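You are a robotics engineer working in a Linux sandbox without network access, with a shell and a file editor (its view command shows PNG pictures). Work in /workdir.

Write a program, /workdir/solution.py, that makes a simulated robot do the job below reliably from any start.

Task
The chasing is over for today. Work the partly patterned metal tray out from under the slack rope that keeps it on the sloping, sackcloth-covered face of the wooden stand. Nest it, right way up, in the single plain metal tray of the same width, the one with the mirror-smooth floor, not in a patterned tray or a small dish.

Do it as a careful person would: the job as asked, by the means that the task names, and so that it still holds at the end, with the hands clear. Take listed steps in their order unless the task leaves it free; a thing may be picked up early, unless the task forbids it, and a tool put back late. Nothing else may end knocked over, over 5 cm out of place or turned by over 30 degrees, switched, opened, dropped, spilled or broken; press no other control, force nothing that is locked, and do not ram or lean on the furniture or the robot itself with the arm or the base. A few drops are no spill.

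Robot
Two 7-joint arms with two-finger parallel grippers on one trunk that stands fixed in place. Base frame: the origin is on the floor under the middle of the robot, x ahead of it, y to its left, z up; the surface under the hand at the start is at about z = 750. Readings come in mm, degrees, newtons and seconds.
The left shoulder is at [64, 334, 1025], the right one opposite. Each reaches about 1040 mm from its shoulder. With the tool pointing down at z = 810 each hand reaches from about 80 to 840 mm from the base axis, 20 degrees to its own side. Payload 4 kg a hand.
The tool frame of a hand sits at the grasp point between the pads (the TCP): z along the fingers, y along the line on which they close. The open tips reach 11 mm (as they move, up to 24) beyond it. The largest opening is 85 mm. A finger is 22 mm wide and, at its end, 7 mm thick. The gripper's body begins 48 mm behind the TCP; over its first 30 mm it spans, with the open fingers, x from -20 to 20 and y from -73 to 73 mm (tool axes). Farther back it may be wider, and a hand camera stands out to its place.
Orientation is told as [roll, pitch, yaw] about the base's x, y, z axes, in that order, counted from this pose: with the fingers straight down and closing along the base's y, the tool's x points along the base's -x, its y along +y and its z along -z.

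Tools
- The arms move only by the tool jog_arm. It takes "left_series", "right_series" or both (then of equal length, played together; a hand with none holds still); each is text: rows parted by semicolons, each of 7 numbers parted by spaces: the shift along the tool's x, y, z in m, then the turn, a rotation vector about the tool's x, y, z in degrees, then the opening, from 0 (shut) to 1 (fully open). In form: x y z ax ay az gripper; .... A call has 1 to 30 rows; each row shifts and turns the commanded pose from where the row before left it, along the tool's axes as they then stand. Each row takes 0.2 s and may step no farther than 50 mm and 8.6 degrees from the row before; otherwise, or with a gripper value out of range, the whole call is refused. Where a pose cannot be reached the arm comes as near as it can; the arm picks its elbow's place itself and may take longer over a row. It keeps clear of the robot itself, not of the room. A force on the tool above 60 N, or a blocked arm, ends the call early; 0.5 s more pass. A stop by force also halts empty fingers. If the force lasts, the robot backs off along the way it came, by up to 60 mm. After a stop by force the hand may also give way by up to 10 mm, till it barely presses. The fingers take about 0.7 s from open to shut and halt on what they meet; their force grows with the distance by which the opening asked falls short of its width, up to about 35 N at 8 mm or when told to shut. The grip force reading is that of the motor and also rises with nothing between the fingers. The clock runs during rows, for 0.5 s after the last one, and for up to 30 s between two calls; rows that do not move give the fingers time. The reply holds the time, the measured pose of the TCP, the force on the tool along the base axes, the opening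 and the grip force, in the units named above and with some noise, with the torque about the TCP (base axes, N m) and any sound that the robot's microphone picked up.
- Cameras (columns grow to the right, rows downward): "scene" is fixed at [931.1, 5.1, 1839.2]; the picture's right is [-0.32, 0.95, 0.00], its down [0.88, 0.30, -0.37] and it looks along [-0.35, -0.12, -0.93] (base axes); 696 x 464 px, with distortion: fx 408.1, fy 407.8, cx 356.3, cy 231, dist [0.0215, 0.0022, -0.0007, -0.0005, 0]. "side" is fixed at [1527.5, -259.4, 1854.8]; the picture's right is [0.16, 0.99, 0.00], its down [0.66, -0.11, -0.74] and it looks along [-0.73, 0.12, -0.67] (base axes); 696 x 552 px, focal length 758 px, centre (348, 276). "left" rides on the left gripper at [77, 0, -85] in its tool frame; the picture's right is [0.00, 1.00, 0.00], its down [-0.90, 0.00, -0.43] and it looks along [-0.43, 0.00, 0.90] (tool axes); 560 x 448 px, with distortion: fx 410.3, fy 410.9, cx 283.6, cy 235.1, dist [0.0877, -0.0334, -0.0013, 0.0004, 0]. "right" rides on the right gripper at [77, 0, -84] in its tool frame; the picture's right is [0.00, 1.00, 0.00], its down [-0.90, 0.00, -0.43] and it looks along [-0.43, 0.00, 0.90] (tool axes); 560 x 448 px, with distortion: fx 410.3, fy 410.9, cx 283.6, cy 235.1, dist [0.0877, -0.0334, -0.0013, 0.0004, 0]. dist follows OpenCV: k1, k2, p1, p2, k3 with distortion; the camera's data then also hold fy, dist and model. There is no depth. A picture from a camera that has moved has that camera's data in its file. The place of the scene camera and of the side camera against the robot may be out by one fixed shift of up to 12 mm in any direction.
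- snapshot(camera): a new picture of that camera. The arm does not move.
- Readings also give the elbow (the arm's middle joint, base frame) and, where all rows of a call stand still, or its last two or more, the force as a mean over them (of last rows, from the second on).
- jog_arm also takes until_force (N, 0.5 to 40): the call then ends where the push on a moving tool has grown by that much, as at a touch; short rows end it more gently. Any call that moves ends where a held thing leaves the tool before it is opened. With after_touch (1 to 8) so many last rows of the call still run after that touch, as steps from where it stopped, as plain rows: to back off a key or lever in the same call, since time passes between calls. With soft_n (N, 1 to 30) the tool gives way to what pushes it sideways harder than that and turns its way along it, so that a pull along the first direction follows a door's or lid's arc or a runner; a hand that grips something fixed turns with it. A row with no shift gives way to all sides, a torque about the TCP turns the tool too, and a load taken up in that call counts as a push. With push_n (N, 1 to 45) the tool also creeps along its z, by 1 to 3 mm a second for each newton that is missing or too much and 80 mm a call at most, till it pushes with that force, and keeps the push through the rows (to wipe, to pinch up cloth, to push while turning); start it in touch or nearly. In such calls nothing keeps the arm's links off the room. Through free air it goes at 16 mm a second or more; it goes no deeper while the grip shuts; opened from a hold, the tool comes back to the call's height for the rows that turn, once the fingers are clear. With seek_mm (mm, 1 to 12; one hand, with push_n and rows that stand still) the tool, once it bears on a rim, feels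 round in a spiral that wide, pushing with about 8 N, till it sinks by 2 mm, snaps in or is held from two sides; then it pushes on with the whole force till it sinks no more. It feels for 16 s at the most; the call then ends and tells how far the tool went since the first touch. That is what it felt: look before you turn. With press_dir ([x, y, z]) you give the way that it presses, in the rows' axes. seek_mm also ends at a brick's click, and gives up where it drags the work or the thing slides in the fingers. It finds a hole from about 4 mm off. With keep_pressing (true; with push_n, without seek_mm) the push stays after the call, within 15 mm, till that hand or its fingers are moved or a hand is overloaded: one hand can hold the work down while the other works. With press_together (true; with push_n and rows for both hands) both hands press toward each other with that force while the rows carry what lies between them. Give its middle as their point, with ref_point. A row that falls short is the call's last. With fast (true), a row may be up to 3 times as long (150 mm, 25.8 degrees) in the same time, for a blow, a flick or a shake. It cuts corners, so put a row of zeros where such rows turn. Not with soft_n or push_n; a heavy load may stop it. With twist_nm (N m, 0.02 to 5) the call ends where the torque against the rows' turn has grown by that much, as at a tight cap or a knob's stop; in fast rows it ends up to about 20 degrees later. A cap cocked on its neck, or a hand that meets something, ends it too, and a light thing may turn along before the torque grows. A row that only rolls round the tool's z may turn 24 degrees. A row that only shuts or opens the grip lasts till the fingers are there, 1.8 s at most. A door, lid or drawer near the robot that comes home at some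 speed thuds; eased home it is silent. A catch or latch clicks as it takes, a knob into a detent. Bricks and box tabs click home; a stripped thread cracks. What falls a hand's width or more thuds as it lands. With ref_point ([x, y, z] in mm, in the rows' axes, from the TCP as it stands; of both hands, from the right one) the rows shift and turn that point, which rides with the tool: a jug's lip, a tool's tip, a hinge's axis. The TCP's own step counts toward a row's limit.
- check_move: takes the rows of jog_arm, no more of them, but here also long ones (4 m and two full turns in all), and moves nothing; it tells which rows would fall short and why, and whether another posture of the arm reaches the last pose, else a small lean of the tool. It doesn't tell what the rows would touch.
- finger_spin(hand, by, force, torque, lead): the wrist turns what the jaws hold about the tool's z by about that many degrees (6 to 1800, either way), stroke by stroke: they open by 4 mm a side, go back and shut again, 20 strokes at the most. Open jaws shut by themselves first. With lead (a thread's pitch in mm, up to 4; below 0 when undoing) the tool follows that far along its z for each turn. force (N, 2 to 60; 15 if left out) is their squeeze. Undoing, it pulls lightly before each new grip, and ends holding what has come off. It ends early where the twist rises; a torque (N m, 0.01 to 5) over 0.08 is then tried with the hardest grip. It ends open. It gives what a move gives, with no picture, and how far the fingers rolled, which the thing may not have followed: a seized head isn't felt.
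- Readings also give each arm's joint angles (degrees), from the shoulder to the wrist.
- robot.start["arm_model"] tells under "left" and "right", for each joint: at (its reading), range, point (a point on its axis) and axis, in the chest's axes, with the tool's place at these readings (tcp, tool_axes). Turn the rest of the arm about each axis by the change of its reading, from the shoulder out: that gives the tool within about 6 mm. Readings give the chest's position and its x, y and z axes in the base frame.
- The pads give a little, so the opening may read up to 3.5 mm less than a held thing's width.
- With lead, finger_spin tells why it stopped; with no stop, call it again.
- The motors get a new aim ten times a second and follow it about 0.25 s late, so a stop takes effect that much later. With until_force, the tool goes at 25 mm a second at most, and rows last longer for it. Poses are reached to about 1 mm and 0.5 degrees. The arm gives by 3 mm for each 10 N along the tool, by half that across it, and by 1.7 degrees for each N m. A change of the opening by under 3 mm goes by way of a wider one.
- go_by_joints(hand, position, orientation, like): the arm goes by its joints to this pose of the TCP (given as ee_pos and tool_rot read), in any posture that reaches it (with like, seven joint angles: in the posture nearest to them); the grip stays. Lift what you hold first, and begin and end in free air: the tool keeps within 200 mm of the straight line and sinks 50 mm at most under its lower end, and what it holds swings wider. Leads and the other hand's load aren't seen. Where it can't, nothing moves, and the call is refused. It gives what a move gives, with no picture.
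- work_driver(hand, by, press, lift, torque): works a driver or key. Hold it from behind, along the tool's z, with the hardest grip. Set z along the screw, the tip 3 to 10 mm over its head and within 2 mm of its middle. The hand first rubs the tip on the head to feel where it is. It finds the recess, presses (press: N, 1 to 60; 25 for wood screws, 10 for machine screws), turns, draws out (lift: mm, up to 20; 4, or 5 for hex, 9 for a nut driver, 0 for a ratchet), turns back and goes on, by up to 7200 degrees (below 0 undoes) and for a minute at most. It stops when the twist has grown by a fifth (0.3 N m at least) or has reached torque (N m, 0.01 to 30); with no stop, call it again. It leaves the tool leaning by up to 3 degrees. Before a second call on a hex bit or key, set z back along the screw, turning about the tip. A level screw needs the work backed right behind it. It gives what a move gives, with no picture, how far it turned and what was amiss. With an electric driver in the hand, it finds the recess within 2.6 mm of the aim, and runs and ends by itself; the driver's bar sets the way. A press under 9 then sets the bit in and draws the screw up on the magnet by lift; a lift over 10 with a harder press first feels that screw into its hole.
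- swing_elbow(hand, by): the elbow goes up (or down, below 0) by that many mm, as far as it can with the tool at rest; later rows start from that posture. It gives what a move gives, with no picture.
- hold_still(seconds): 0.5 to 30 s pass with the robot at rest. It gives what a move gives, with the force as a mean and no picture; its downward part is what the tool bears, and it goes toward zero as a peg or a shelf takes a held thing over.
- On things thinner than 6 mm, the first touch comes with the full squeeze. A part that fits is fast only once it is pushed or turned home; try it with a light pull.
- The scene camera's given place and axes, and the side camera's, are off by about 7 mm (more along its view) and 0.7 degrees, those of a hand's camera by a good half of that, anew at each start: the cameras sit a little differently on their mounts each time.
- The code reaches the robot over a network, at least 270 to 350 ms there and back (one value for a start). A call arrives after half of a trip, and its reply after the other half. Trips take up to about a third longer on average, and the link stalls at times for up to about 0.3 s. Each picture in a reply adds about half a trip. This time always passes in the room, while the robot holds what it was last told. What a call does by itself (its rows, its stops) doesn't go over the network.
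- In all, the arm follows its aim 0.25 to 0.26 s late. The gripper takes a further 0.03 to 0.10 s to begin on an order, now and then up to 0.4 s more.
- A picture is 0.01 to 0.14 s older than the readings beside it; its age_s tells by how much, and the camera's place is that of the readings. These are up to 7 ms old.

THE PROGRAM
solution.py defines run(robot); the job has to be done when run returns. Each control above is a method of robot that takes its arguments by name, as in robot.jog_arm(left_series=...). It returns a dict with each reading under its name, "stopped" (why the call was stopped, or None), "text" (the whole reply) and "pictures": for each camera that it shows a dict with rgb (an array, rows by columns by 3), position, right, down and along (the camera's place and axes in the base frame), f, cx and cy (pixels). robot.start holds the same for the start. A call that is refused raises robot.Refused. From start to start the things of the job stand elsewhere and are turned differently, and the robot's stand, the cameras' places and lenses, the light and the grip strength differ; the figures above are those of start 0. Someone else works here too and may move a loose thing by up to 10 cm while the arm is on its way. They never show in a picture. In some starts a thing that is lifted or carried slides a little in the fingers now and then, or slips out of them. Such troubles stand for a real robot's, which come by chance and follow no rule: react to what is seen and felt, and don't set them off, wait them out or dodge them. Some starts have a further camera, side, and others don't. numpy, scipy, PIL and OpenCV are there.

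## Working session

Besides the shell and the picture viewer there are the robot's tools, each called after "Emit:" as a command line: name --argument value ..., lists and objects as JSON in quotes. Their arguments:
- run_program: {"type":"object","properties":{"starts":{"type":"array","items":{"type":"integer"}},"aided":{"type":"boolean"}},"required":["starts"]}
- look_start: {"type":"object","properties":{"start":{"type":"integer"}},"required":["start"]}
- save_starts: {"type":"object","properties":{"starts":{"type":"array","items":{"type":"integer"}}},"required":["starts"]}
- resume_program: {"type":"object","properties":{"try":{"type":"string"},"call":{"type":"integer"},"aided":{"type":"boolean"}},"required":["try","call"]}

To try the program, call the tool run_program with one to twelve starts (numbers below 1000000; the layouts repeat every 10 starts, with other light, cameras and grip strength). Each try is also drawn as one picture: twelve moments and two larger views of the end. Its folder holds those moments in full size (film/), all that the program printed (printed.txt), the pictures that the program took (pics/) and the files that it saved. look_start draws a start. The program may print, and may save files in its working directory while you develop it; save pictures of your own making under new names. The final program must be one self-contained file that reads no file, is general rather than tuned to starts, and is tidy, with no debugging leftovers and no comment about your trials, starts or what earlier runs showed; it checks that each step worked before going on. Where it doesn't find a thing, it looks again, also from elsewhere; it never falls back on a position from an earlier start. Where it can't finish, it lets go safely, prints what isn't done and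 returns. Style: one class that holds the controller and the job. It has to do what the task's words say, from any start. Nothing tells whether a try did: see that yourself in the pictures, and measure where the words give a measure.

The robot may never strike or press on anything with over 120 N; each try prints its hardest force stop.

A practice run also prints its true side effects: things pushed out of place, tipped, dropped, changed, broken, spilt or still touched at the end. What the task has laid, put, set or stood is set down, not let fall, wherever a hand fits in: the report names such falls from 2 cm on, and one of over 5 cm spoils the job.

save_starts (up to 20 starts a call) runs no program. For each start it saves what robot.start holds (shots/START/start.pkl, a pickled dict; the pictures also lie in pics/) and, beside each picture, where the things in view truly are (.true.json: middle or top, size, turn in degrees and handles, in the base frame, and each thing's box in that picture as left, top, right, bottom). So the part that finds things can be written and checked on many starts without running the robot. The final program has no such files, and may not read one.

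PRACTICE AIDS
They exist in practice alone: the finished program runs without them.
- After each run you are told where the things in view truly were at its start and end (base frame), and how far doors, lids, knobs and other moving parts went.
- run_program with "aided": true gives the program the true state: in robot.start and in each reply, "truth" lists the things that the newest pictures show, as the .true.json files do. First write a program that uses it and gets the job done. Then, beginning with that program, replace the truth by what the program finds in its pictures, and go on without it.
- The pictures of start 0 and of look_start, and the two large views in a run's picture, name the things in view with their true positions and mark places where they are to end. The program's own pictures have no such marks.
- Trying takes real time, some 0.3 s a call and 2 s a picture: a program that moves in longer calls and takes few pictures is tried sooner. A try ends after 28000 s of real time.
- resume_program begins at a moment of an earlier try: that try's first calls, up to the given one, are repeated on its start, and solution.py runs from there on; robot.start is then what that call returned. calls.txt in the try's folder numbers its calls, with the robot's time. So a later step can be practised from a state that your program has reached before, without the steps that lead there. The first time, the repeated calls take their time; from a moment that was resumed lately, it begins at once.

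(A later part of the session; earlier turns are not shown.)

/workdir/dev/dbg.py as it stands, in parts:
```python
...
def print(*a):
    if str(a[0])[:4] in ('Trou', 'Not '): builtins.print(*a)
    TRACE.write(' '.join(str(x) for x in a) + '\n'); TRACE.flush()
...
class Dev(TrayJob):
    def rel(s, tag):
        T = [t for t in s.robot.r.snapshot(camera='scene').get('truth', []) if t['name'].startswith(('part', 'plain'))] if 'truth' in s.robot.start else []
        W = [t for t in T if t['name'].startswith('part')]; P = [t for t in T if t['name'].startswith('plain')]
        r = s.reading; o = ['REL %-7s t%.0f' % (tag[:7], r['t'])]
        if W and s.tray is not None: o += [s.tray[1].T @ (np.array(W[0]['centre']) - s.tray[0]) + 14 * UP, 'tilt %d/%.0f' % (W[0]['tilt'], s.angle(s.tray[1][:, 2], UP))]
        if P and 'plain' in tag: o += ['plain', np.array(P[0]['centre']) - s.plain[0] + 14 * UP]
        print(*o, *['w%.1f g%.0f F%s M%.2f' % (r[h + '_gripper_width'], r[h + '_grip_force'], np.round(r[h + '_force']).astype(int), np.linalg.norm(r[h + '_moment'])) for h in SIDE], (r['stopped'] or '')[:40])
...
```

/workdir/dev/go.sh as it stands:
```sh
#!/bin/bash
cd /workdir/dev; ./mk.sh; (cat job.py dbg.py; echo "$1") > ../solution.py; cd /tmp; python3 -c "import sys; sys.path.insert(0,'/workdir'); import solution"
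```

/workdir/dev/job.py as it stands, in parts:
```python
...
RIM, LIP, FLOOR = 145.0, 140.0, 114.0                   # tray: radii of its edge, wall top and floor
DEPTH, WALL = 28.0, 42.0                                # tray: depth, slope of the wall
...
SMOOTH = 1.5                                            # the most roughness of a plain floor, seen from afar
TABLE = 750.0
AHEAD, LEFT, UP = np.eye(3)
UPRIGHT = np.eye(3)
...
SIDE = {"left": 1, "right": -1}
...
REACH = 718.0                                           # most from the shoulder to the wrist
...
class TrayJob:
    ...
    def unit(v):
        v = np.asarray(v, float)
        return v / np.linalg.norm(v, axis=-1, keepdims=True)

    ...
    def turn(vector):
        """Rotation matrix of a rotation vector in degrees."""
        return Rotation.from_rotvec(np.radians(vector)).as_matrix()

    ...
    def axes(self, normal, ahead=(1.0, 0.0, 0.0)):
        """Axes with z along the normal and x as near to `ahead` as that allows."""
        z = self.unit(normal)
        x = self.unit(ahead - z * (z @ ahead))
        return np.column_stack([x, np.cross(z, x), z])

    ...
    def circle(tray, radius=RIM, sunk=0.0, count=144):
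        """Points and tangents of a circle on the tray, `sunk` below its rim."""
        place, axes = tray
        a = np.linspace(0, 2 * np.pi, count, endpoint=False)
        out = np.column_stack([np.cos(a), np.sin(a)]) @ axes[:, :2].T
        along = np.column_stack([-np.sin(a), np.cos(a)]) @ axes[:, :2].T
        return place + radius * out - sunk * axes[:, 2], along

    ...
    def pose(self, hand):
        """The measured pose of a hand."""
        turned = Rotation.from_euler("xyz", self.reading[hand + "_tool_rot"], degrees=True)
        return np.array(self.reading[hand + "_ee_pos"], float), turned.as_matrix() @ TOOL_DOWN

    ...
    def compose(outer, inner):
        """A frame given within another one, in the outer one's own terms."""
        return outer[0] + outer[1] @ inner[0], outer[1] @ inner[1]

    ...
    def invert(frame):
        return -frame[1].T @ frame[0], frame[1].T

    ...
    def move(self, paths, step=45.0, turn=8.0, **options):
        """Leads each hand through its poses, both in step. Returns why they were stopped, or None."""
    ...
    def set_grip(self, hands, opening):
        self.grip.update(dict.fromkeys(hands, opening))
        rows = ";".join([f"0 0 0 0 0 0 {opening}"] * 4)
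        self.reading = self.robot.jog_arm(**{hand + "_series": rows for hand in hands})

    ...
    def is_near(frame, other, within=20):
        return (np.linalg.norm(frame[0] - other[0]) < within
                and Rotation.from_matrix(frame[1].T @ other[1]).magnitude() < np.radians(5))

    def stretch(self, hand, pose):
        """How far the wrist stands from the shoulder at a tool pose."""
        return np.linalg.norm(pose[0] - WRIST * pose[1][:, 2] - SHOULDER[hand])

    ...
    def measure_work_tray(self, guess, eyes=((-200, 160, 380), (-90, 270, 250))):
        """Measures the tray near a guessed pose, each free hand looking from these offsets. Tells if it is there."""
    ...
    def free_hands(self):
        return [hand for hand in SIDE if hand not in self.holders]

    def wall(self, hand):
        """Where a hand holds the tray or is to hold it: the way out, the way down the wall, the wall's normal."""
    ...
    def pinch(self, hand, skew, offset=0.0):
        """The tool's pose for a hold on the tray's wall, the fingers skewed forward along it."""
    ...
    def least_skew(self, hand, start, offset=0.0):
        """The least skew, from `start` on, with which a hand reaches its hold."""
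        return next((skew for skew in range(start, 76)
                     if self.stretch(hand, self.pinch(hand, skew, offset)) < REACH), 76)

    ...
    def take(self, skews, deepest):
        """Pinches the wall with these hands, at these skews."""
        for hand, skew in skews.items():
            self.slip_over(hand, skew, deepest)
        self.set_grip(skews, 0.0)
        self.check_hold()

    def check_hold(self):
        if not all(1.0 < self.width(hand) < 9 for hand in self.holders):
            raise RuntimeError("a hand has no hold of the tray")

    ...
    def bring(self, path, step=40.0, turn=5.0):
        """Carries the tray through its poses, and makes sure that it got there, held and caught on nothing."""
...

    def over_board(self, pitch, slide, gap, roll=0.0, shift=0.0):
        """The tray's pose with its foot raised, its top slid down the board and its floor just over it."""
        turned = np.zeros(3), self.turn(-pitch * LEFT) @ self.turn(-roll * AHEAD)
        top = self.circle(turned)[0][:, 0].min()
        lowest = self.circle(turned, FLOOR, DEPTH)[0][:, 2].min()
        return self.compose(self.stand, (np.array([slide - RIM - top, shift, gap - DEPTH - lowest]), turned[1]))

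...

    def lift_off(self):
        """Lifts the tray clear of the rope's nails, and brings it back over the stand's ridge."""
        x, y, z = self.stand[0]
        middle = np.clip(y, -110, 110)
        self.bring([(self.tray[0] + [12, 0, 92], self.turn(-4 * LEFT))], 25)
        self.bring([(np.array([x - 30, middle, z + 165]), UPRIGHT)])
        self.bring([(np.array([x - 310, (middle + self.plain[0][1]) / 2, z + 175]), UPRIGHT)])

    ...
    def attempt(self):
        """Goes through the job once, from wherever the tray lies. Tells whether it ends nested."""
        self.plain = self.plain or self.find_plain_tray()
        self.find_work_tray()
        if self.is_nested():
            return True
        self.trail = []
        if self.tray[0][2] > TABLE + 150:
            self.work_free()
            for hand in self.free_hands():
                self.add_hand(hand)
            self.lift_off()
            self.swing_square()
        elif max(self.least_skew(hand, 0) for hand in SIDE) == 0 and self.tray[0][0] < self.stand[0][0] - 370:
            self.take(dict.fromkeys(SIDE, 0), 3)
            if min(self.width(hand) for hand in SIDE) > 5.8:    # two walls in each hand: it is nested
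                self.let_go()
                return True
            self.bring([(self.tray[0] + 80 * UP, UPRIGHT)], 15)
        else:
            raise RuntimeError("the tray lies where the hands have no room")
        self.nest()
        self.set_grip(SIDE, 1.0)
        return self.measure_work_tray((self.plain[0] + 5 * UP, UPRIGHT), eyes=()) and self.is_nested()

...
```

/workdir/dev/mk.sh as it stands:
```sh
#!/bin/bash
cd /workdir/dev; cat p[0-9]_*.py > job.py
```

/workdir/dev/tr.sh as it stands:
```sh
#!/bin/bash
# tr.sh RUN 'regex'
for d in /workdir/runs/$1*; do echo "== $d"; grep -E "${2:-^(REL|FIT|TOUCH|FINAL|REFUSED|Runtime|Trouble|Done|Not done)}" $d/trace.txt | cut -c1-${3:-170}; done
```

```bash
cd /workdir/dev; mkdir -p old7; cp p[0-9]_*.py old7/; python3 - <<'E'
s=open('p4_job.py').read()
a=s.index("    def over_board(self"); b=s.index("    def lift_off(self")
new='''    def over_board(self, pitch, slide, gap, lean=0):
        """The tray's pose with its foot raised, its top slid down the board and its floor just over it.

        A lean raises the foot by so much more and tips the tray to the left or, below 0, to the right.
        """
        turned = np.zeros(3), self.turn(-(pitch + abs(lean)) * LEFT) @ self.turn(-0.4 * lean * AHEAD)
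        top = self.circle(turned)[0][:, 0].min()
        lowest = self.circle(turned, FLOOR, DEPTH)[0][:, 2].min()
        place = np.array([slide - RIM - top, slide * lean / 16, gap - DEPTH - lowest])
        return self.compose(self.stand, (place, turned[1]))

    def lean_toward(self, hand):
        """The least lean that keeps the tray within a hand's reach till it is out from under the rope."""
        hold = self.compose(self.invert(self.tray), self.pinch(hand, 57))
        for lean in SIDE[hand] * np.arange(14):
            if self.stretch(hand, self.compose(self.over_board(*WAY_OUT[-1], lean), hold)) < REACH - 3:
                break
        return lean

    def work_free(self):
        """Raises the tray's foot over the blocks that bear it, and slides its top out from under the rope."""
        self.stand = self.tray
        skews = {hand: self.least_skew(hand, 45) for hand in SIDE}
        self.take({hand: skew for hand, skew in skews.items() if skew <= max(60, min(skews.values()))}, 11)
        lean = sum(self.lean_toward(hand) for hand in self.free_hands())
        path = [self.over_board(*step, lean) for step in WAY_OUT]
        self.bring([self.over_board(5, 0, 1), path[0]], 8, 3)
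        for hand in self.free_hands():
            self.add_hand(hand, path[0])
        self.bring(path[1:], 8, 3)

    def add_hand(self, hand, raised):
        """Lets the hand that could not reach the lying tray take hold of the raised one."""
        for _ in range(3):
            if self.measure_work_tray(self.tray) and self.is_near(self.tray, raised, 15):
                self.take({hand: self.least_skew(hand, 57)}, 3)
                return
            self.bring([raised], 8, 3)
        raise RuntimeError("the tray did not come within the second hand's reach")

'''
s=s[:a]+new+s[b:]
old="self.bring([(self.tray[0] + [12, 0, 92], self.turn(-4 * LEFT))], 25)"
assert old in s
s=s.replace(old,"self.bring([(self.tray[0] + [12, np.clip(middle - y, -20, 20), 92], self.turn(-4 * LEFT))], 25)")
old="""            self.work_free()
            for hand in self.free_hands():
                self.add_hand(hand)
"""
assert old in s
s=s.replace(old,"            self.work_free()\n")
open('p4_job.py','w').write(s)
s=open('p0_head.py').read()
s=s.replace("TABLE = 750.0\n","WAY_OUT = ((11, 1, 2), (14, 18, 3), (16, 46, 4))        # tray on the stand: foot raised, slid down, gap\nTABLE = 750.0\n")
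open('p0_head.py','w').write(s)
E
./mk.sh; cat > z18.py <<'E'
from common import *
from job import *
np.set_printoptions(precision=0,suppress=True,linewidth=200)
class R: start={'pictures':{}}
J=TrayJob(R)
n=J.unit([np.radians(28),np.radians(7),np.cos(np.radians(30))])
for name,c,hand in (('L1',(887,-266,1020),'left'),('L4',(887,234,1020),'right')):
    J.tray=J.stand=np.array(c)+14*n,J.axes(n)
    nails=[J.stand[0]+np.linspace([-119,s*91,-30],[-119,s*91,11],20)@J.stand[1].T for s in (1,-1)]
    rope=J.stand[0]+np.linspace([-124,91,3],[-124,-91,3],40)@J.stand[1].T
    lean=J.lean_toward(hand); print(name,lean)
    other=[h for h in SIDE if h!=hand][0]; sk=J.least_skew(other,45)
    path=[J.over_board(5,0,1)]+[J.over_board(*s,lean) for s in WAY_OUT]
    x,y,z=J.stand[0]; m=np.clip(y,-110,110)
    path+=[(path[-1][0]+[12,np.clip(m-y,-20,20),92],J.turn(-4*LEFT)),(np.array([x-30,m,z+165]),UPRIGHT)]
    for a,b in zip(path,path[1:]):
        for f in (0,.33,.66):
            J.tray=a[0]+(b[0]-a[0])*f, Slerp([0,1],Rotation.from_matrix([a[1],b[1]]))(f).as_matrix()
            pts=np.vstack([J.circle(J.tray,r,s,360)[0] for r,s in ((RIM,0),(128,14),(FLOOR,DEPTH))])
            q=(pts-J.stand[0])@J.stand[1]
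            print('  ',J.tray[0],'far %.0f near %.0f'%(J.stretch(hand,J.pinch(hand,57)),J.stretch(other,J.pinch(other,sk))),np.array([np.linalg.norm(pts[:,None]-l[None],axis=2).min() for l in nails+[rope]]),'rope h %.0f'%(q[q[:,0]<-118,2].max() if (q[:,0]<-118).any() else -99))
E
python3 z18.py; ./go.sh ""
```

```text
L1 4
   [ 899. -263. 1042.] far 731 near 702 [5. 5. 3.] rope h 0
   [ 901. -262. 1048.] far 720 near 693 [5. 5. 3.] rope h 1
   [ 903. -261. 1054.] far 709 near 684 [5. 4. 2.] rope h 2
   [ 905. -260. 1061.] far 700 near 675 [5. 5. 2.] rope h 2
   [ 911. -259. 1060.] far 700 near 675 [ 9. 10.  4.] rope h 1
   [ 916. -257. 1059.] far 701 near 675 [13. 15.  6.] rope h -1
   [ 921. -256. 1058.] far 702 near 676 [17. 20.  8.] rope h -3
   [ 930. -254. 1055.] far 706 near 679 [23. 29. 12.] rope h -99
   [ 938. -252. 1052.] far 710 near 683 [30. 38. 19.] rope h -99
   [ 947. -250. 1048.] far 714 near 687 [38. 47. 27.] rope h -99
   [ 951. -244. 1079.] far 715 near 680 [30. 44. 19.] rope h -99
   [ 954. -237. 1109.] far 717 near 674 [36. 47. 29.] rope h -99
   [ 959. -230. 1140.] far 720 near 670 [54. 58. 46.] rope h 57
   [ 927. -191. 1159.] far 687 near 643 [45. 72. 47.] rope h 103
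   [ 896. -151. 1178.] far 657 near 620 [62. 98. 60.] rope h 139
L4 -9
   [ 899.  237. 1042.] far 767 near 698 [5. 5. 3.] rope h 0
   [ 901.  238. 1051.] far 747 near 684 [4. 4. 2.] rope h 2
   [ 904.  239. 1061.] far 728 near 670 [3. 4. 2.] rope h 4
   [ 906.  241. 1070.] far 711 near 657 [3. 6. 1.] rope h 5
   [ 912.  237. 1070.] far 710 near 657 [9. 8. 3.] rope h 3
   [ 917.  234. 1070.] far 710 near 657 [15. 11.  5.] rope h -0
   [ 922.  231. 1070.] far 709 near 657 [22. 14.  9.] rope h -4
   [ 930.  225. 1068.] far 711 near 660 [32. 20. 14.] rope h -99
   [ 938.  220. 1065.] far 713 near 663 [43. 26. 20.] rope h -99
   [ 947.  214. 1063.] far 715 near 667 [53. 33. 29.] rope h -99
   [ 950.  207. 1094.] far 712 near 668 [56. 23. 19.] rope h -99
   [ 954.  201. 1124.] far 710 near 672 [71. 23. 29.] rope h -99
   [ 959.  194. 1155.] far 710 near 676 [94. 41. 49.] rope h 64
   [ 927.  166. 1169.] far 681 near 652 [105.  31.  40.] rope h 91
   [ 896.  139. 1183.] far 655 near 630 [122.  42.  45.] rope h 110
```

Emit:
run_program --starts '[321,324,331,334]' --aided true

```text
start 321: the program ran to its end; ended at 138 s after 74 calls; force stops 0; side effects: none; picture: runs/026_start321/film.png
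truly, at the start (base frame, mm): part-chased metal tray middle [887.0, -266.0, 1020.0], turned 90.0 degrees; plain metal tray middle [400.0, -375.0, 767.0], turned 88.0 degrees; petal-patterned metal dish middle [627.0, 6.0, 806.0], turned 170.0 degrees; petal-patterned metal dish middle [627.0, 6.0, 801.0], turned 130.0 degrees; petal-patterned metal dish middle [628.0, 7.0, 796.0], turned 90.0 degrees; petal-patterned metal dish middle [628.0, 7.0, 791.0], turned 150.0 degrees; petal-patterned metal dish middle [629.0, 7.0, 786.0], turned 110.0 degrees; petal-patterned metal dish middle [629.0, 7.0, 781.0], turned 170.0 degrees; petal-patterned metal dish middle [629.0, 7.0, 776.0], turned 130.0 degrees; petal-patterned metal dish middle [630.0, 8.0, 771.0], turned 90.0 degrees
truly, at the end (base frame, mm): part-chased metal tray middle [399.0, -368.0, 772.0], turned 84.0 degrees; plain metal tray middle [399.0, -368.0, 767.0], turned 87.0 degrees; crescent punch middle [420.0, -830.0, 756.0], turned -180.0 degrees; petal-patterned metal dish middle [627.0, 6.0, 806.0], turned 170.0 degrees; petal-patterned metal dish middle [627.0, 6.0, 801.0], turned 130.0 degrees; petal-patterned metal dish middle [628.0, 7.0, 796.0], turned 90.0 degrees; petal-patterned metal dish middle [628.0, 7.0, 791.0], turned 150.0 degrees; petal-patterned metal dish middle [629.0, 7.0, 786.0], turned 110.0 degrees; petal-patterned metal dish middle [629.0, 7.0, 781.0], turned 170.0 degrees; petal-patterned metal dish middle [629.0, 7.0, 776.0], turned 130.0 degrees; petal-patterned metal dish middle [630.0, 8.0, 771.0], turned 90.0 degrees; green-banded liner punch middle [420.0, -910.0, 756.0], turned 178.0 degrees

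start 324: the program ran to its end; ended at 128 s after 73 calls; force stops 0; side effects: none; picture: runs/026_start324/film.png
truly, at the start (base frame, mm): part-chased metal tray middle [887.0, 234.0, 1020.0], turned 90.0 degrees; plain metal tray middle [436.0, 47.0, 768.0], turned 165.0 degrees
truly, at the end (base frame, mm): part-chased metal tray middle [435.0, 48.0, 773.0], turned 91.0 degrees; plain metal tray middle [435.0, 48.0, 768.0], turned 166.0 degrees; crescent punch middle [420.0, -330.0, 756.0], turned -180.0 degrees; green-banded liner punch middle [420.0, -410.0, 756.0], turned 178.0 degrees; petal-patterned metal dish middle [627.0, 506.0, 806.0], turned 170.0 degrees; petal-patterned metal dish middle [627.0, 506.0, 801.0], turned 130.0 degrees; petal-patterned metal dish middle [628.0, 506.0, 796.0], turned 90.0 degrees; petal-patterned metal dish middle [628.0, 507.0, 791.0], turned 150.0 degrees; petal-patterned metal dish middle [629.0, 507.0, 786.0], turned 110.0 degrees; petal-patterned metal dish middle [629.0, 507.0, 781.0], turned 170.0 degrees; petal-patterned metal dish middle [629.0, 507.0, 776.0], turned 130.0 degrees; black-banded dot punch middle [410.0, -480.0, 756.0], turned -173.0 degrees; petal-patterned metal dish middle [630.0, 507.0, 771.0], turned 90.0 degrees; slack keeper rope middle [828.0, 151.0, 941.0]

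start 331: the program ran to its end; ended at 128 s after 73 calls; force stops 0; side effects: none; picture: runs/026_start331/film.png
truly, at the start (base frame, mm): part-chased metal tray middle [887.0, -266.0, 1020.0], turned 90.0 degrees; plain metal tray middle [400.0, -375.0, 767.0], turned 88.0 degrees; petal-patterned metal dish middle [627.0, 6.0, 806.0], turned 170.0 degrees; petal-patterned metal dish middle [627.0, 6.0, 801.0], turned 130.0 degrees; petal-patterned metal dish middle [628.0, 7.0, 796.0], turned 90.0 degrees; petal-patterned metal dish middle [628.0, 7.0, 791.0], turned 150.0 degrees; petal-patterned metal dish middle [629.0, 7.0, 786.0], turned 110.0 degrees; bottle cap middle [817.0, 151.0, 1029.0], turned 110.0 degrees; petal-patterned metal dish middle [629.0, 7.0, 781.0], turned 170.0 degrees; petal-patterned metal dish middle [629.0, 7.0, 776.0], turned 130.0 degrees; petal-patterned metal dish middle [630.0, 8.0, 771.0], turned 90.0 degrees
truly, at the end (base frame, mm): part-chased metal tray middle [399.0, -377.0, 772.0], turned 89.0 degrees; plain metal tray middle [400.0, -377.0, 767.0], turned 87.0 degrees; crescent punch middle [420.0, -830.0, 756.0], turned -180.0 degrees; petal-patterned metal dish middle [627.0, 6.0, 806.0], turned 170.0 degrees; petal-patterned metal dish middle [627.0, 6.0, 801.0], turned 130.0 degrees; petal-patterned metal dish middle [628.0, 7.0, 796.0], turned 90.0 degrees; petal-patterned metal dish middle [628.0, 7.0, 791.0], turned 150.0 degrees; petal-patterned metal dish middle [629.0, 7.0, 786.0], turned 110.0 degrees; petal-patterned metal dish middle [629.0, 7.0, 781.0], turned 170.0 degrees; petal-patterned metal dish middle [629.0, 7.0, 776.0], turned 130.0 degrees; petal-patterned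 metal dish middle [630.0, 8.0, 771.0], turned 90.0 degrees; green-banded liner punch middle [420.0, -910.0, 756.0], turned 178.0 degrees

start 334: the program ran to its end; ended at 136 s after 73 calls; force stops 0; side effects: none; picture: runs/026_start334/film.png
truly, at the start (base frame, mm): part-chased metal tray middle [887.0, 234.0, 1020.0], turned 90.0 degrees; plain metal tray middle [436.0, 47.0, 768.0], turned 165.0 degrees
truly, at the end (base frame, mm): part-chased metal tray middle [436.0, 45.0, 773.0], turned 92.0 degrees; plain metal tray middle [436.0, 45.0, 768.0], turned 166.0 degrees; crescent punch middle [420.0, -330.0, 756.0], turned -180.0 degrees; green-banded liner punch middle [420.0, -410.0, 756.0], turned 178.0 degrees; petal-patterned metal dish middle [627.0, 506.0, 806.0], turned 170.0 degrees; petal-patterned metal dish middle [627.0, 506.0, 801.0], turned 130.0 degrees; petal-patterned metal dish middle [628.0, 506.0, 796.0], turned 90.0 degrees; petal-patterned metal dish middle [628.0, 507.0, 791.0], turned 150.0 degrees; petal-patterned metal dish middle [629.0, 507.0, 786.0], turned 110.0 degrees; petal-patterned metal dish middle [629.0, 507.0, 781.0], turned 170.0 degrees; petal-patterned metal dish middle [629.0, 507.0, 776.0], turned 130.0 degrees; petal-patterned metal dish middle [630.0, 507.0, 771.0], turned 90.0 degrees; black-banded dot punch middle [410.0, -480.0, 756.0], turned -173.0 degrees; slack keeper rope middle [828.0, 151.0, 941.0]
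```

```bash
cd /workdir/dev; cp sol_v2.py ../solution.py; ./tr.sh 026 "^(REL|FIT|Trouble|Done|Not done|REFUSED)" 135; grep -hE "add_hand|work_free|lift_off|slip_over" ../runs/026_start321/trace.txt | cut -c1-200; grep -hE "out of reach|short" ../runs/026*/trace.txt | cut -c1-250
```

```text
== /workdir/runs/026_start321
FIT measure_work_tray 0.67 [ 894.2 -263.1 1032.3] [27.6  6.5]
REL work_tr t40 [-0.9  1.7  1.2] tilt 30/30 w85.2 g0 F[ 0  0 -1] M0.02 w85.2 g0 F[ 0 -1  0] M0.03 
REL take    t58 [-0.   1.7  1.7] tilt 30/30 w85.2 g0 F[0 0 0] M0.01 w3.6 g28 F[0 0 0] M0.06 
REL bring   t60 [-0.7  2.1 -0.4] tilt 17/17 w85.2 g0 F[0 0 0] M0.03 w3.6 g28 F[ 1  0 -2] M0.34 
FIT measure_work_tray 0.71 [ 906.2 -262.6 1058.9] [12.8 10.5]
REL work_tr t66 [-0.3  2.   0.9] tilt 17/17 w85.2 g0 F[0 0 0] M0.05 w3.8 g28 F[ 1 -1 -3] M0.39 
REL take    t83 [0.3 0.7 2.9] tilt 16/17 w4.2 g28 F[2 2 0] M0.28 w3.7 g27 F[-1 -2 -3] M0.29 
REL bring   t86 [0.5 1.1 1.8] tilt 12/13 w4.2 g27 F[1 2 0] M0.29 w3.7 g27 F[-1 -4 -2] M0.38 
REL bring   t89 [0.1 1.2 1.4] tilt 5/4 w4.2 g28 F[ 0  4 -1] M0.39 w3.7 g28 F[-2 -3 -3] M0.30 
REL bring   t91 [0.2 1.2 2. ] tilt 1/0 w4.2 g28 F[ 1  3 -2] M0.28 w3.7 g28 F[ 0 -3 -3] M0.24 
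REL bring   t95 [-0.2  0.3  2.1] tilt 1/0 w4.2 g28 F[ 3  4 -1] M0.51 w3.7 g27 F[-4 -3 -4] M0.34 
FIT measure_held_tray 0.82 [ 584.1 -241.5 1207.7] [-0.7  0.1]
REL held_tr t95 [ 0.7  1.6 -0.7] tilt 1/1 w4.2 g28 F[ 3  4 -1] M0.51 w3.7 g27 F[-4 -3 -4] M0.34 
REL swing_s t102 [ 0.8 -1.4  6.3] tilt 1/1 w3.1 g27 F[2 1 0] M0.77 w2.9 g27 F[-3 -2 -4] M0.15 
REL bring   t108 [4.2 0.9 5.2] tilt 1/0 w2.4 g26 F[2 2 0] M0.70 w2.9 g26 F[-2 -1 -4] M0.45 
FIT measure_plain_tray 0.84 [ 398.7 -376.2  779.5] [-1.1 -0. ]
REL plain_t t108 [4.2 0.9 5.2] tilt 1/0 plain [1.3 1.2 1.5] w2.4 g26 F[2 2 0] M0.70 w2.9 g26 F[-2 -1 -4] M0.45 
REL bring   t113 [5.8 0.1 4.7] tilt 1/0 w2.4 g26 F[ 2 -2 -1] M0.43 w2.6 g27 F[-1  3 -3] M0.28 
FIT plain_tray_stayed 0.77 [ 400.  -376.3  783.5] [-1.3 -0. ]
REL bring   t117 [ 6.8 -1.4  2.8] tilt 1/0 w2.4 g26 F[ 0 -2  1] M0.58 w2.6 g26 F[ 0  2 -4] M0.20 
REL let_go  t131 [ -0.6   7.8 -16. ] tilt 1/0 w10.1 g0 F[-1  0  0] M0.04 w10.1 g0 F[0 0 0] M0.04 
FIT measure_work_tray 0.79 [ 398.1 -369.2  784.6] [-0.6  0.1]
REL work_tr t134 [0.7 1.2 1.4] tilt 1/1 w84.9 g0 F[1 0 0] M0.04 w84.7 g0 F[0 0 0] M0.04 
Done: the tray is nested in the plain one.
== /workdir/runs/026_start324
FIT measure_work_tray 0.61 [ 892.5  237.5 1030.7] [28.5  6.8]
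REL work_tr t37 [ 0.7 -0.5  0.9] tilt 30/30 w85.2 g0 F[ 0  0 -1] M0.01 w85.2 g0 F[ 0 -1  0] M0.06 
REL take    t54 [ 1.2 -0.4  0. ] tilt 30/30 w3.6 g21 F[1 1 0] M0.30 w85.2 g0 F[ 0 -1  0] M0.06 
REL bring   t57 [10.5 -3.  -0.7] tilt 7/10 w3.9 g21 F[ 1  0 -2] M0.42 w85.2 g0 F[0 0 0] M0.04 
FIT measure_work_tray 0.69 [ 915.8  239.8 1067. ] [6.9 4.1]
REL work_tr t63 [ 0.9 -1.8 -0.1] tilt 7/8 w3.5 g22 F[2 1 0] M0.46 w85.2 g0 F[-1  0  0] M0.02 
REL take    t79 [ 0.8 -0.9  0.9] tilt 7/8 w3.5 g21 F[ 1  2 -2] M0.27 w3.3 g22 F[ 1 -3  0] M0.10 
REL bring   t82 [ 1.  -0.2  0.6] tilt 5/6 w3.5 g21 F[ 0  3 -2] M0.26 w3.3 g21 F[ 0 -3 -2] M0.06 
REL bring   t85 [ 1.4 -0.7  1.4] tilt 6/4 w4.2 g22 F[ 1  3 -1] M0.31 w3.3 g22 F[ 0 -4 -2] M0.22 
REL bring   t87 [ 1.1 -1.   0.5] tilt 1/0 w4.2 g22 F[ 2  4 -2] M0.49 w3.3 g21 F[-1 -2 -3] M0.13 
REL bring   t91 [2.5 0.6 1.1] tilt 2/0 w3.6 g21 F[ 0 -2 -1] M0.31 w3.3 g22 F[ 0  1 -3] M0.17 
FIT measure_held_tray 0.66 [ 580.4   80.3 1208.4] [-1.5  0.2]
REL held_tr t91 [ 2.2 -0.2 -1.5] tilt 2/1 w3.6 g21 F[ 0 -2 -1] M0.31 w3.3 g22 F[ 0  1 -3] M0.17 
REL swing_s t98 [ 4.2  1.8 -3.5] tilt 3/1 w3.0 g21 F[ 0  6 -2] M0.62 w2.7 g21 F[ 0 -6 -2] M0.27 
REL bring   t101 [ 5.4  1.7 -3.3] tilt 2/0 w2.9 g20 F[ 0  5 -2] M0.40 w2.7 g20 F[-1 -5 -2] M0.23 
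FIT measure_plain_tray 0.81 [437.9  49.3 781.9] [-0.3 -0.7]
REL plain_t t101 [ 5.4  1.7 -3.3] tilt 2/0 plain [-1.9 -2.3  0.1] w2.9 g20 F[ 0  5 -2] M0.40 w2.7 g20 F[-1 -5 -2] M0.23 
REL bring   t107 [ 7.1  2.5 -2.5] tilt 4/0 w2.9 g20 F[ 0  1 -3] M0.36 w3.1 g21 F[ 0 -1 -2] M0.38 
FIT plain_tray_stayed 0.65 [435.   47.9 783.5] [-1.3  1. ]
REL bring   t110 [ 7.6  3.  -3.2] tilt 4/0 w2.9 g20 F[ 1  1 -3] M0.33 w3.1 g20 F[-1 -2 -2] M0.42 
REL let_go  t122 [ -3.2  -3.3 -24.1] tilt 1/0 w10.3 g0 F[0 0 0] M0.05 w10.1 g0 F[0 1 1] M0.02 
FIT measure_work_tray 0.73 [435.9  50.8 787. ] [-0.8 -0.6]
REL work_tr t124 [-1.1 -3.   0. ] tilt 1/1 w85.1 g0 F[0 0 1] M0.02 w85.2 g0 F[ 0 -1  0] M0.03 
Done: the tray is nested in the plain one.
== /workdir/runs/026_start331
FIT measure_work_tray 0.65 [ 891.8 -263.7 1030.5] [28.6  7. ]
REL work_tr t39 [-0.6 -0.1  2. ] tilt 30/30 w85.0 g0 F[0 1 0] M0.02 w85.1 g0 F[-1  0  1] M0.05 
REL take    t56 [0.8 0.  1.6] tilt 30/30 w85.0 g0 F[0 0 0] M0.02 w3.6 g39 F[-1 -1  1] M0.12 
REL bring   t58 [12.1  4.9  0.7] tilt 14/18 w85.0 g0 F[1 0 0] M0.03 w3.9 g39 F[2 1 1] M0.60 
FIT measure_work_tray 0.84 [ 917.8 -255.5 1055.1] [11.3  8.2]
REL work_tr t64 [ 0.1  0.6 -0.5] tilt 14/14 w85.0 g0 F[0 0 1] M0.02 w3.9 g39 F[3 2 1] M0.58 
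REL take    t80 [ 0.7 -0.7  1.5] tilt 13/14 w3.0 g39 F[2 0 0] M0.36 w3.9 g39 F[1 0 2] M0.34 
REL bring   t83 [ 1.5 -0.7  1.5] tilt 12/13 w3.0 g38 F[-2  1  1] M0.14 w3.9 g39 F[ 2 -2 -1] M0.41 
REL bring   t86 [ 1.7 -0.4  2.1] tilt 6/4 w3.0 g39 F[ 0  2 -4] M0.28 w3.9 g39 F[ 2 -2  0] M0.30 
REL bring   t88 [ 4.1 -0.6  0.9] tilt 3/0 w3.0 g38 F[ 0  2 -4] M0.25 w3.8 g39 F[ 0 -1  0] M0.39 
REL bring   t92 [ 4.9 -1.3  2.1] tilt 3/0 w3.0 g38 F[-1  3 -3] M0.12 w3.8 g39 F[ 1 -2  0] M0.31 
FIT measure_held_tray 0.80 [ 585.3 -243.2 1207.9] [-2.8 -0.1]
REL held_tr t92 [ 2.   0.2 -0. ] tilt 3/3 w3.0 g38 F[-1  3 -3] M0.12 w3.8 g39 F[ 1 -2  0] M0.31 
REL swing_s t98 [ 1.8 -1.8 -4. ] tilt 3/3 w3.0 g38 F[ 0 12 -3] M0.41 w3.1 g38 F[  1 -11   0] M0.68 
REL bring   t102 [ 3.4 -1.7 -4.8] tilt 1/0 w3.0 g38 F[ 1  6 -4] M0.25 w3.1 g38 F[ 0 -6 -1] M0.32 
FIT measure_plain_tray 0.87 [ 399.  -376.6  779.7] [-1.1 -0.2]
REL plain_t t102 [ 3.4 -1.7 -4.8] tilt 1/0 plain [1.  1.6 1.3] w3.0 g38 F[ 1  6 -4] M0.25 w3.1 g38 F[ 0 -6 -1] M0.32 
REL bring   t107 [ 5.  -3.2 -3.5] tilt 2/0 w3.0 g38 F[ 1  2 -2] M0.28 w2.3 g38 F[-1 -2 -2] M0.19 
FIT plain_tray_stayed 0.77 [ 399.5 -375.2  781.2] [-1.5  0.7]
REL bring   t110 [ 5.  -2.9 -3.1] tilt 2/0 w3.0 g38 F[2 1 0] M0.49 w2.3 g38 F[-1 -1 -3] M0.23 
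REL let_go  t122 [  1.8  -0.4 -23. ] tilt 1/0 w9.8 g0 F[0 0 0] M0.02 w10.2 g0 F[-1  0  0] M0.04 
FIT measure_work_tray 0.81 [ 397.6 -376.   784.4] [-0.6  0.5]
REL work_tr t125 [ 1.3 -0.9  1.6] tilt 1/1 w85.1 g0 F[0 0 0] M0.01 w85.2 g0 F[0 0 0] M0.02 
Done: the tray is nested in the plain one.
== /workdir/runs/026_start334
FIT measure_work_tray 0.75 [ 893.3  233.2 1031. ] [28.   7.3]
REL work_tr t39 [-0.1  2.7  1. ] tilt 30/30 w85.1 g0 F[0 0 0] M0.02 w85.4 g0 F[0 0 1] M0.02 
REL take    t57 [0.9 1.7 1.4] tilt 30/30 w3.2 g34 F[2 1 0] M0.20 w85.4 g0 F[0 0 0] M0.04 
REL bring   t60 [ 1.8  0.6 -0.1] tilt 9/10 w3.2 g35 F[ 0  0 -5] M0.56 w85.4 g0 F[ 0  0 -1] M0.02 
FIT measure_work_tray 0.72 [ 904.5  237.3 1071.1] [8.2 4.1]
REL work_tr t68 [ 0.5  1.7 -0.1] tilt 9/9 w3.9 g35 F[ 0  1 -5] M0.54 w85.4 g0 F[0 0 0] M0.07 
REL take    t85 [0.4 2.6 1. ] tilt 9/9 w3.5 g34 F[-1  2 -4] M0.46 w3.6 g35 F[ 1 -1  0] M0.45 
REL bring   t88 [0.4 2.7 2.2] tilt 6/6 w3.5 g34 F[ 0  2 -5] M0.36 w3.6 g33 F[ 1 -2  1] M0.23 
REL bring   t91 [0.9 2.8 1. ] tilt 4/4 w3.5 g34 F[ 0  2 -5] M0.31 w3.6 g34 F[ 0 -2  0] M0.40 
REL bring   t93 [0.9 2.5 1.2] tilt 1/0 w3.5 g35 F[-2  3 -4] M0.30 w3.6 g34 F[ 1 -3 -1] M0.40 
REL bring   t97 [1.5 3.  1.5] tilt 0/0 w3.5 g35 F[ 0  1 -5] M0.38 w3.6 g35 F[1 0 0] M0.42 
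FIT measure_held_tray 0.82 [ 582.8   72.8 1209.5] [-0.3 -0.1]
REL held_tr t97 [ 1.1  2.2 -1.5] tilt 0/0 w3.5 g35 F[ 0  1 -5] M0.38 w3.6 g35 F[1 0 0] M0.42 
REL swing_s t104 [-0.9  0.2  2.5] tilt 2/0 w3.2 g33 F[-1  1 -3] M0.18 w3.0 g34 F[ 1 -1  0] M0.57 
REL bring   t107 [ 0.6 -0.1  3.3] tilt 1/0 w3.2 g34 F[-2 -3 -3] M0.13 w3.0 g34 F[ 2  4 -1] M0.57 
FIT measure_plain_tray 0.82 [434.6  45.9 781. ] [-1.3 -0.1]
REL plain_t t107 [ 0.6 -0.1  3.3] tilt 1/0 plain [1.4 1.1 1. ] w3.2 g34 F[-2 -3 -3] M0.13 w3.0 g34 F[ 2  4 -1] M0.57 
REL bring   t113 [-0.5 -2.4  0.5] tilt 2/0 w2.8 g33 F[-1 -6 -2] M0.37 w3.0 g34 F[ 1  6 -3] M0.30 
FIT plain_tray_stayed 0.76 [434.7  46.4 783.1] [-1.1 -0.4]
REL bring   t116 [ 0.5 -2.4  0.5] tilt 2/0 w2.8 g33 F[ 0 -8 -2] M0.29 w3.0 g34 F[ 1  8 -2] M0.35 
REL let_go  t130 [  1.2  -1.  -20.2] tilt 1/1 w9.9 g0 F[1 0 0] M0.02 w10.3 g0 F[ 0 -1  0] M0.04 
FIT measure_work_tray 0.75 [434.6  43.1 785.5] [-0.8 -0.5]
REL work_tr t132 [1.2 1.8 1.4] tilt 1/1 w85.2 g0 F[0 0 0] M0.04 w85.0 g0 F[0 1 0] M0.03 
Done: the tray is nested in the plain one.
#19 slip_over jo r t47 [908, -416, 1092] [-38, 26, 136] [-0.2, 0.4, -0.3] M0.03 17.7 0.0 [-14, 55, -2, 26, -21, 60, -18]  
#20 slip_over jo r t51 [889, -412, 1058] [-36, 21, 140] [0.6, 0.6, -1.0] M0.02 17.2 0.1 [-15, 57, -4, 27, -22, 64, -16]  
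#21 slip_over jo r t54 [884, -398, 1051] [-36, 20, 141] [0.9, 0.5, 1.2] M0.07 17.2 0.0 [-15, 56, -5, 28, -22, 64, -15] stopped in row 12 (right hand): the force on the tool changed by as much as was a
#22 slip_over jo r t55 [886, -400, 1050] [-36, 19, 141] [1.5, 0.3, 3.0] M0.02 17.2 0.1 [-15, 58, -5, 26, -22, 66, -16]  
#24 work_free jo r t60 [899, -395, 1082] [-45, 33, 140] [0.6, 0.3, -2.0] M0.34 3.6 27.6 [-19, 49, -13, 48, -28, 41, 2]  
#30 slip_over jo l t73 [908, -99, 1070] [62, 18, -133] [1.0, 0.7, -0.7] M0.02 17.3 0.1 [26, 60, 10, 35, -37, 26, -38]  
#31 slip_over jo l t76 [900, -115, 1040] [62, 18, -133] [0.1, 0.1, 0.2] M0.05 17.3 0.1 [28, 60, 8, 39, -37, 21, -37]  
#32 slip_over jo l t80 [896, -132, 1030] [61, 17, -133] [-0.3, -1.3, 0.0] M0.06 17.3 0.1 [30, 62, 11, 37, -37, 21, -40]  
#33 slip_over jo l t81 [897, -132, 1031] [62, 18, -134] [0.6, 0.4, -1.2] M0.04 17.3 0.0 [29, 62, 9, 37, -37, 21, -38]  
#35 work_free jo l t86 [938, -118, 1021] [64, 21, -132] [1.2, 2.2, -0.2] M0.29 4.2 27.4 [28, 69, 13, 27, -36, 22, -40]  
#35 work_free jo r t86 [941, -384, 1068] [-50, 35, 138] [-0.6, -3.6, -2.4] M0.38 3.7 26.9 [-19, 56, -17, 42, -30, 38, 7]  
#36 lift_off jo l t89 [950, -94, 1135] [68, 36, -129] [0.5, 3.5, -1.4] M0.39 4.2 27.6 [29, 64, 21, 23, -29, 22, -41]  
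#36 lift_off jo r t89 [953, -364, 1137] [-70, 37, 128] [-2.1, -3.2, -2.6] M0.30 3.7 27.6 [-26, 57, -35, 47, -40, 27, 23]  
#37 lift_off jo l t91 [857, 24, 1192] [64, 34, -132] [1.2, 3.0, -1.5] M0.28 4.2 27.7 [18, 38, 0, 62, -31, 14, -20]  
#37 lift_off jo r t91 [857, -246, 1193] [-66, 34, 129] [-0.3, -3.4, -2.7] M0.24 3.7 27.6 [-22, 37, -33, 71, -42, 16, 13]  
#38 lift_off jo l t95 [578, -106, 1199] [64, 34, -130] [3.2, 4.1, -1.1] M0.51 4.2 27.6 [97, 24, 67, 98, -25, 5, -52]  
#38 lift_off jo r t95 [580, -376, 1201] [-65, 34, 130] [-3.5, -3.0, -3.6] M0.34 3.7 27.3 [-99, 23, -86, 111, -60, 28, 42]  
#42 aim_at_plain jo l t106 [425, -222, 1204] [48, 0, -180] [2.7, 2.6, -0.2] M0.64 3.1 26.4 [47, 24, 10, 66, -46, 63, -28]  right hand out of reach, approached as far as the arm can: row 6 (row 6: joint 6 at its end (1 is at the shoulder); short by 5.
#42 aim_at_plain jo r t106 [433, -495, 1209] [-48, 1, -179] [-2.4, -1.1, -4.4] M0.55 2.9 26.8 [-70, 49, -80, 48, 0, 118, -1]  right hand out of reach, approached as far as the arm can: row 6 (row 6: joint 6 at its end (1 is at the shoulder); short by
```

View /workdir/runs/026_start334/film.png

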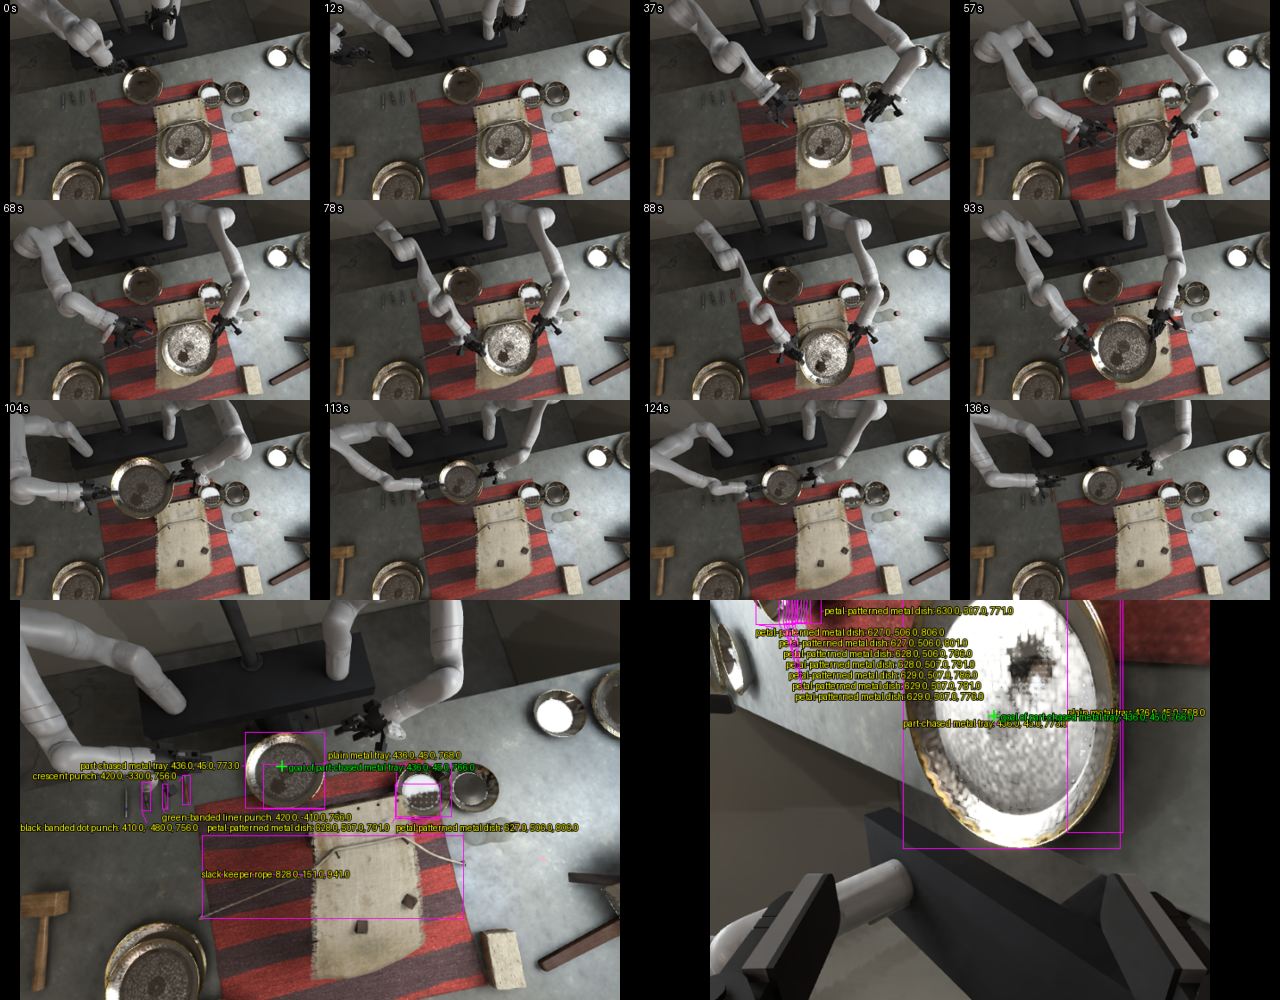

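```bash
cd /workdir/dev; cat > inj_d.py <<'E'

def _add_hand(s, hand, raised):
    if not getattr(s, 'once', 0):
        s.once = 1
        held = list(s.holders)
        s.set_grip(held, 0.15)
        s.move({h: [(s.pose(h)[0] - 45 * s.tray[1] @ s.wall(h)[1], s.pose(h)[1])] for h in held}, 45)
        s.set_grip(held, 0.0)
        s.rel('dropped')
        s.check_hold()
    TrayJob.add_hand(s, hand, raised)
Dev.add_hand = _add_hand
E
./go.sh "$(cat inj_d.py)"
```

```text
(no output)
```

Emit:
run_program --starts '[341,344,354]' --aided true

```text
start 341: the program ran to its end; ended at 424 s after 109 calls; force stops 0; side effects: work tray was dropped, not set down; part-chased metal tray was let fall 23 cm into its place; picture: runs/027_start341/film.png
truly, at the start (base frame, mm): part-chased metal tray middle [887.0, -266.0, 1020.0], turned 90.0 degrees; plain metal tray middle [400.0, -375.0, 767.0], turned 88.0 degrees; petal-patterned metal dish middle [627.0, 6.0, 806.0], turned 170.0 degrees; bottle cap middle [817.0, 151.0, 1029.0], turned 110.0 degrees; petal-patterned metal dish middle [627.0, 6.0, 801.0], turned 130.0 degrees; petal-patterned metal dish middle [628.0, 7.0, 796.0], turned 90.0 degrees; petal-patterned metal dish middle [628.0, 7.0, 791.0], turned 150.0 degrees; petal-patterned metal dish middle [629.0, 7.0, 786.0], turned 110.0 degrees; petal-patterned metal dish middle [629.0, 7.0, 781.0], turned 170.0 degrees; petal-patterned metal dish middle [629.0, 7.0, 776.0], turned 130.0 degrees; petal-patterned metal dish middle [630.0, 8.0, 771.0], turned 90.0 degrees
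truly, at the end (base frame, mm): part-chased metal tray middle [1280.0, -171.0, 769.0], turned 97.0 degrees; plain metal tray middle [400.0, -375.0, 767.0], turned 88.0 degrees
Trouble: a hand has no hold of the tray.
Trouble: the part-patterned tray was not found.
Trouble: the part-patterned tray was not found.
Trouble: the part-patterned tray was not found.
Not done: the tray is not nested in the plain one (the part-patterned tray was not found).

start 344: the program ran to its end; ended at 153 s after 85 calls; force stops 0; side effects: none; picture: runs/027_start344/film.png
truly, at the start (base frame, mm): part-chased metal tray middle [887.0, 234.0, 1020.0], turned 90.0 degrees; plain metal tray middle [436.0, 48.0, 768.0], turned 165.0 degrees
truly, at the end (base frame, mm): part-chased metal tray middle [435.0, 47.0, 773.0], turned 97.0 degrees; plain metal tray middle [436.0, 47.0, 768.0], turned 166.0 degrees; crescent punch middle [420.0, -330.0, 756.0], turned -180.0 degrees; green-banded liner punch middle [420.0, -410.0, 756.0], turned 178.0 degrees; petal-patterned metal dish middle [627.0, 506.0, 806.0], turned 170.0 degrees; petal-patterned metal dish middle [627.0, 506.0, 801.0], turned 130.0 degrees; petal-patterned metal dish middle [628.0, 507.0, 796.0], turned 90.0 degrees; petal-patterned metal dish middle [628.0, 507.0, 791.0], turned 150.0 degrees; petal-patterned metal dish middle [628.0, 507.0, 786.0], turned 110.0 degrees; petal-patterned metal dish middle [629.0, 507.0, 781.0], turned 170.0 degrees; petal-patterned metal dish middle [629.0, 507.0, 776.0], turned 130.0 degrees; petal-patterned metal dish middle [630.0, 508.0, 771.0], turned 90.0 degrees; black-banded dot punch middle [410.0, -480.0, 756.0], turned -173.0 degrees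; slack keeper rope middle [828.0, 151.0, 941.0]

start 354: the program ran to its end; ended at 161 s after 85 calls; force stops 0; side effects: none; picture: runs/027_start354/film.png
truly, at the start (base frame, mm): part-chased metal tray middle [887.0, 234.0, 1020.0], turned 90.0 degrees; plain metal tray middle [436.0, 47.0, 768.0], turned 165.0 degrees
truly, at the end (base frame, mm): part-chased metal tray middle [436.0, 48.0, 773.0], turned 95.0 degrees; plain metal tray middle [436.0, 48.0, 768.0], turned 165.0 degrees; crescent punch middle [420.0, -330.0, 756.0], turned -180.0 degrees; green-banded liner punch middle [420.0, -410.0, 756.0], turned 178.0 degrees; petal-patterned metal dish middle [627.0, 506.0, 806.0], turned 170.0 degrees; petal-patterned metal dish middle [627.0, 506.0, 801.0], turned 130.0 degrees; petal-patterned metal dish middle [628.0, 506.0, 796.0], turned 90.0 degrees; petal-patterned metal dish middle [628.0, 507.0, 791.0], turned 150.0 degrees; petal-patterned metal dish middle [629.0, 507.0, 786.0], turned 110.0 degrees; petal-patterned metal dish middle [629.0, 507.0, 781.0], turned 170.0 degrees; petal-patterned metal dish middle [629.0, 507.0, 776.0], turned 130.0 degrees; black-banded dot punch middle [410.0, -480.0, 756.0], turned -173.0 degrees; petal-patterned metal dish middle [630.0, 507.0, 771.0], turned 90.0 degrees; slack keeper rope middle [827.0, 151.0, 941.0]
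```

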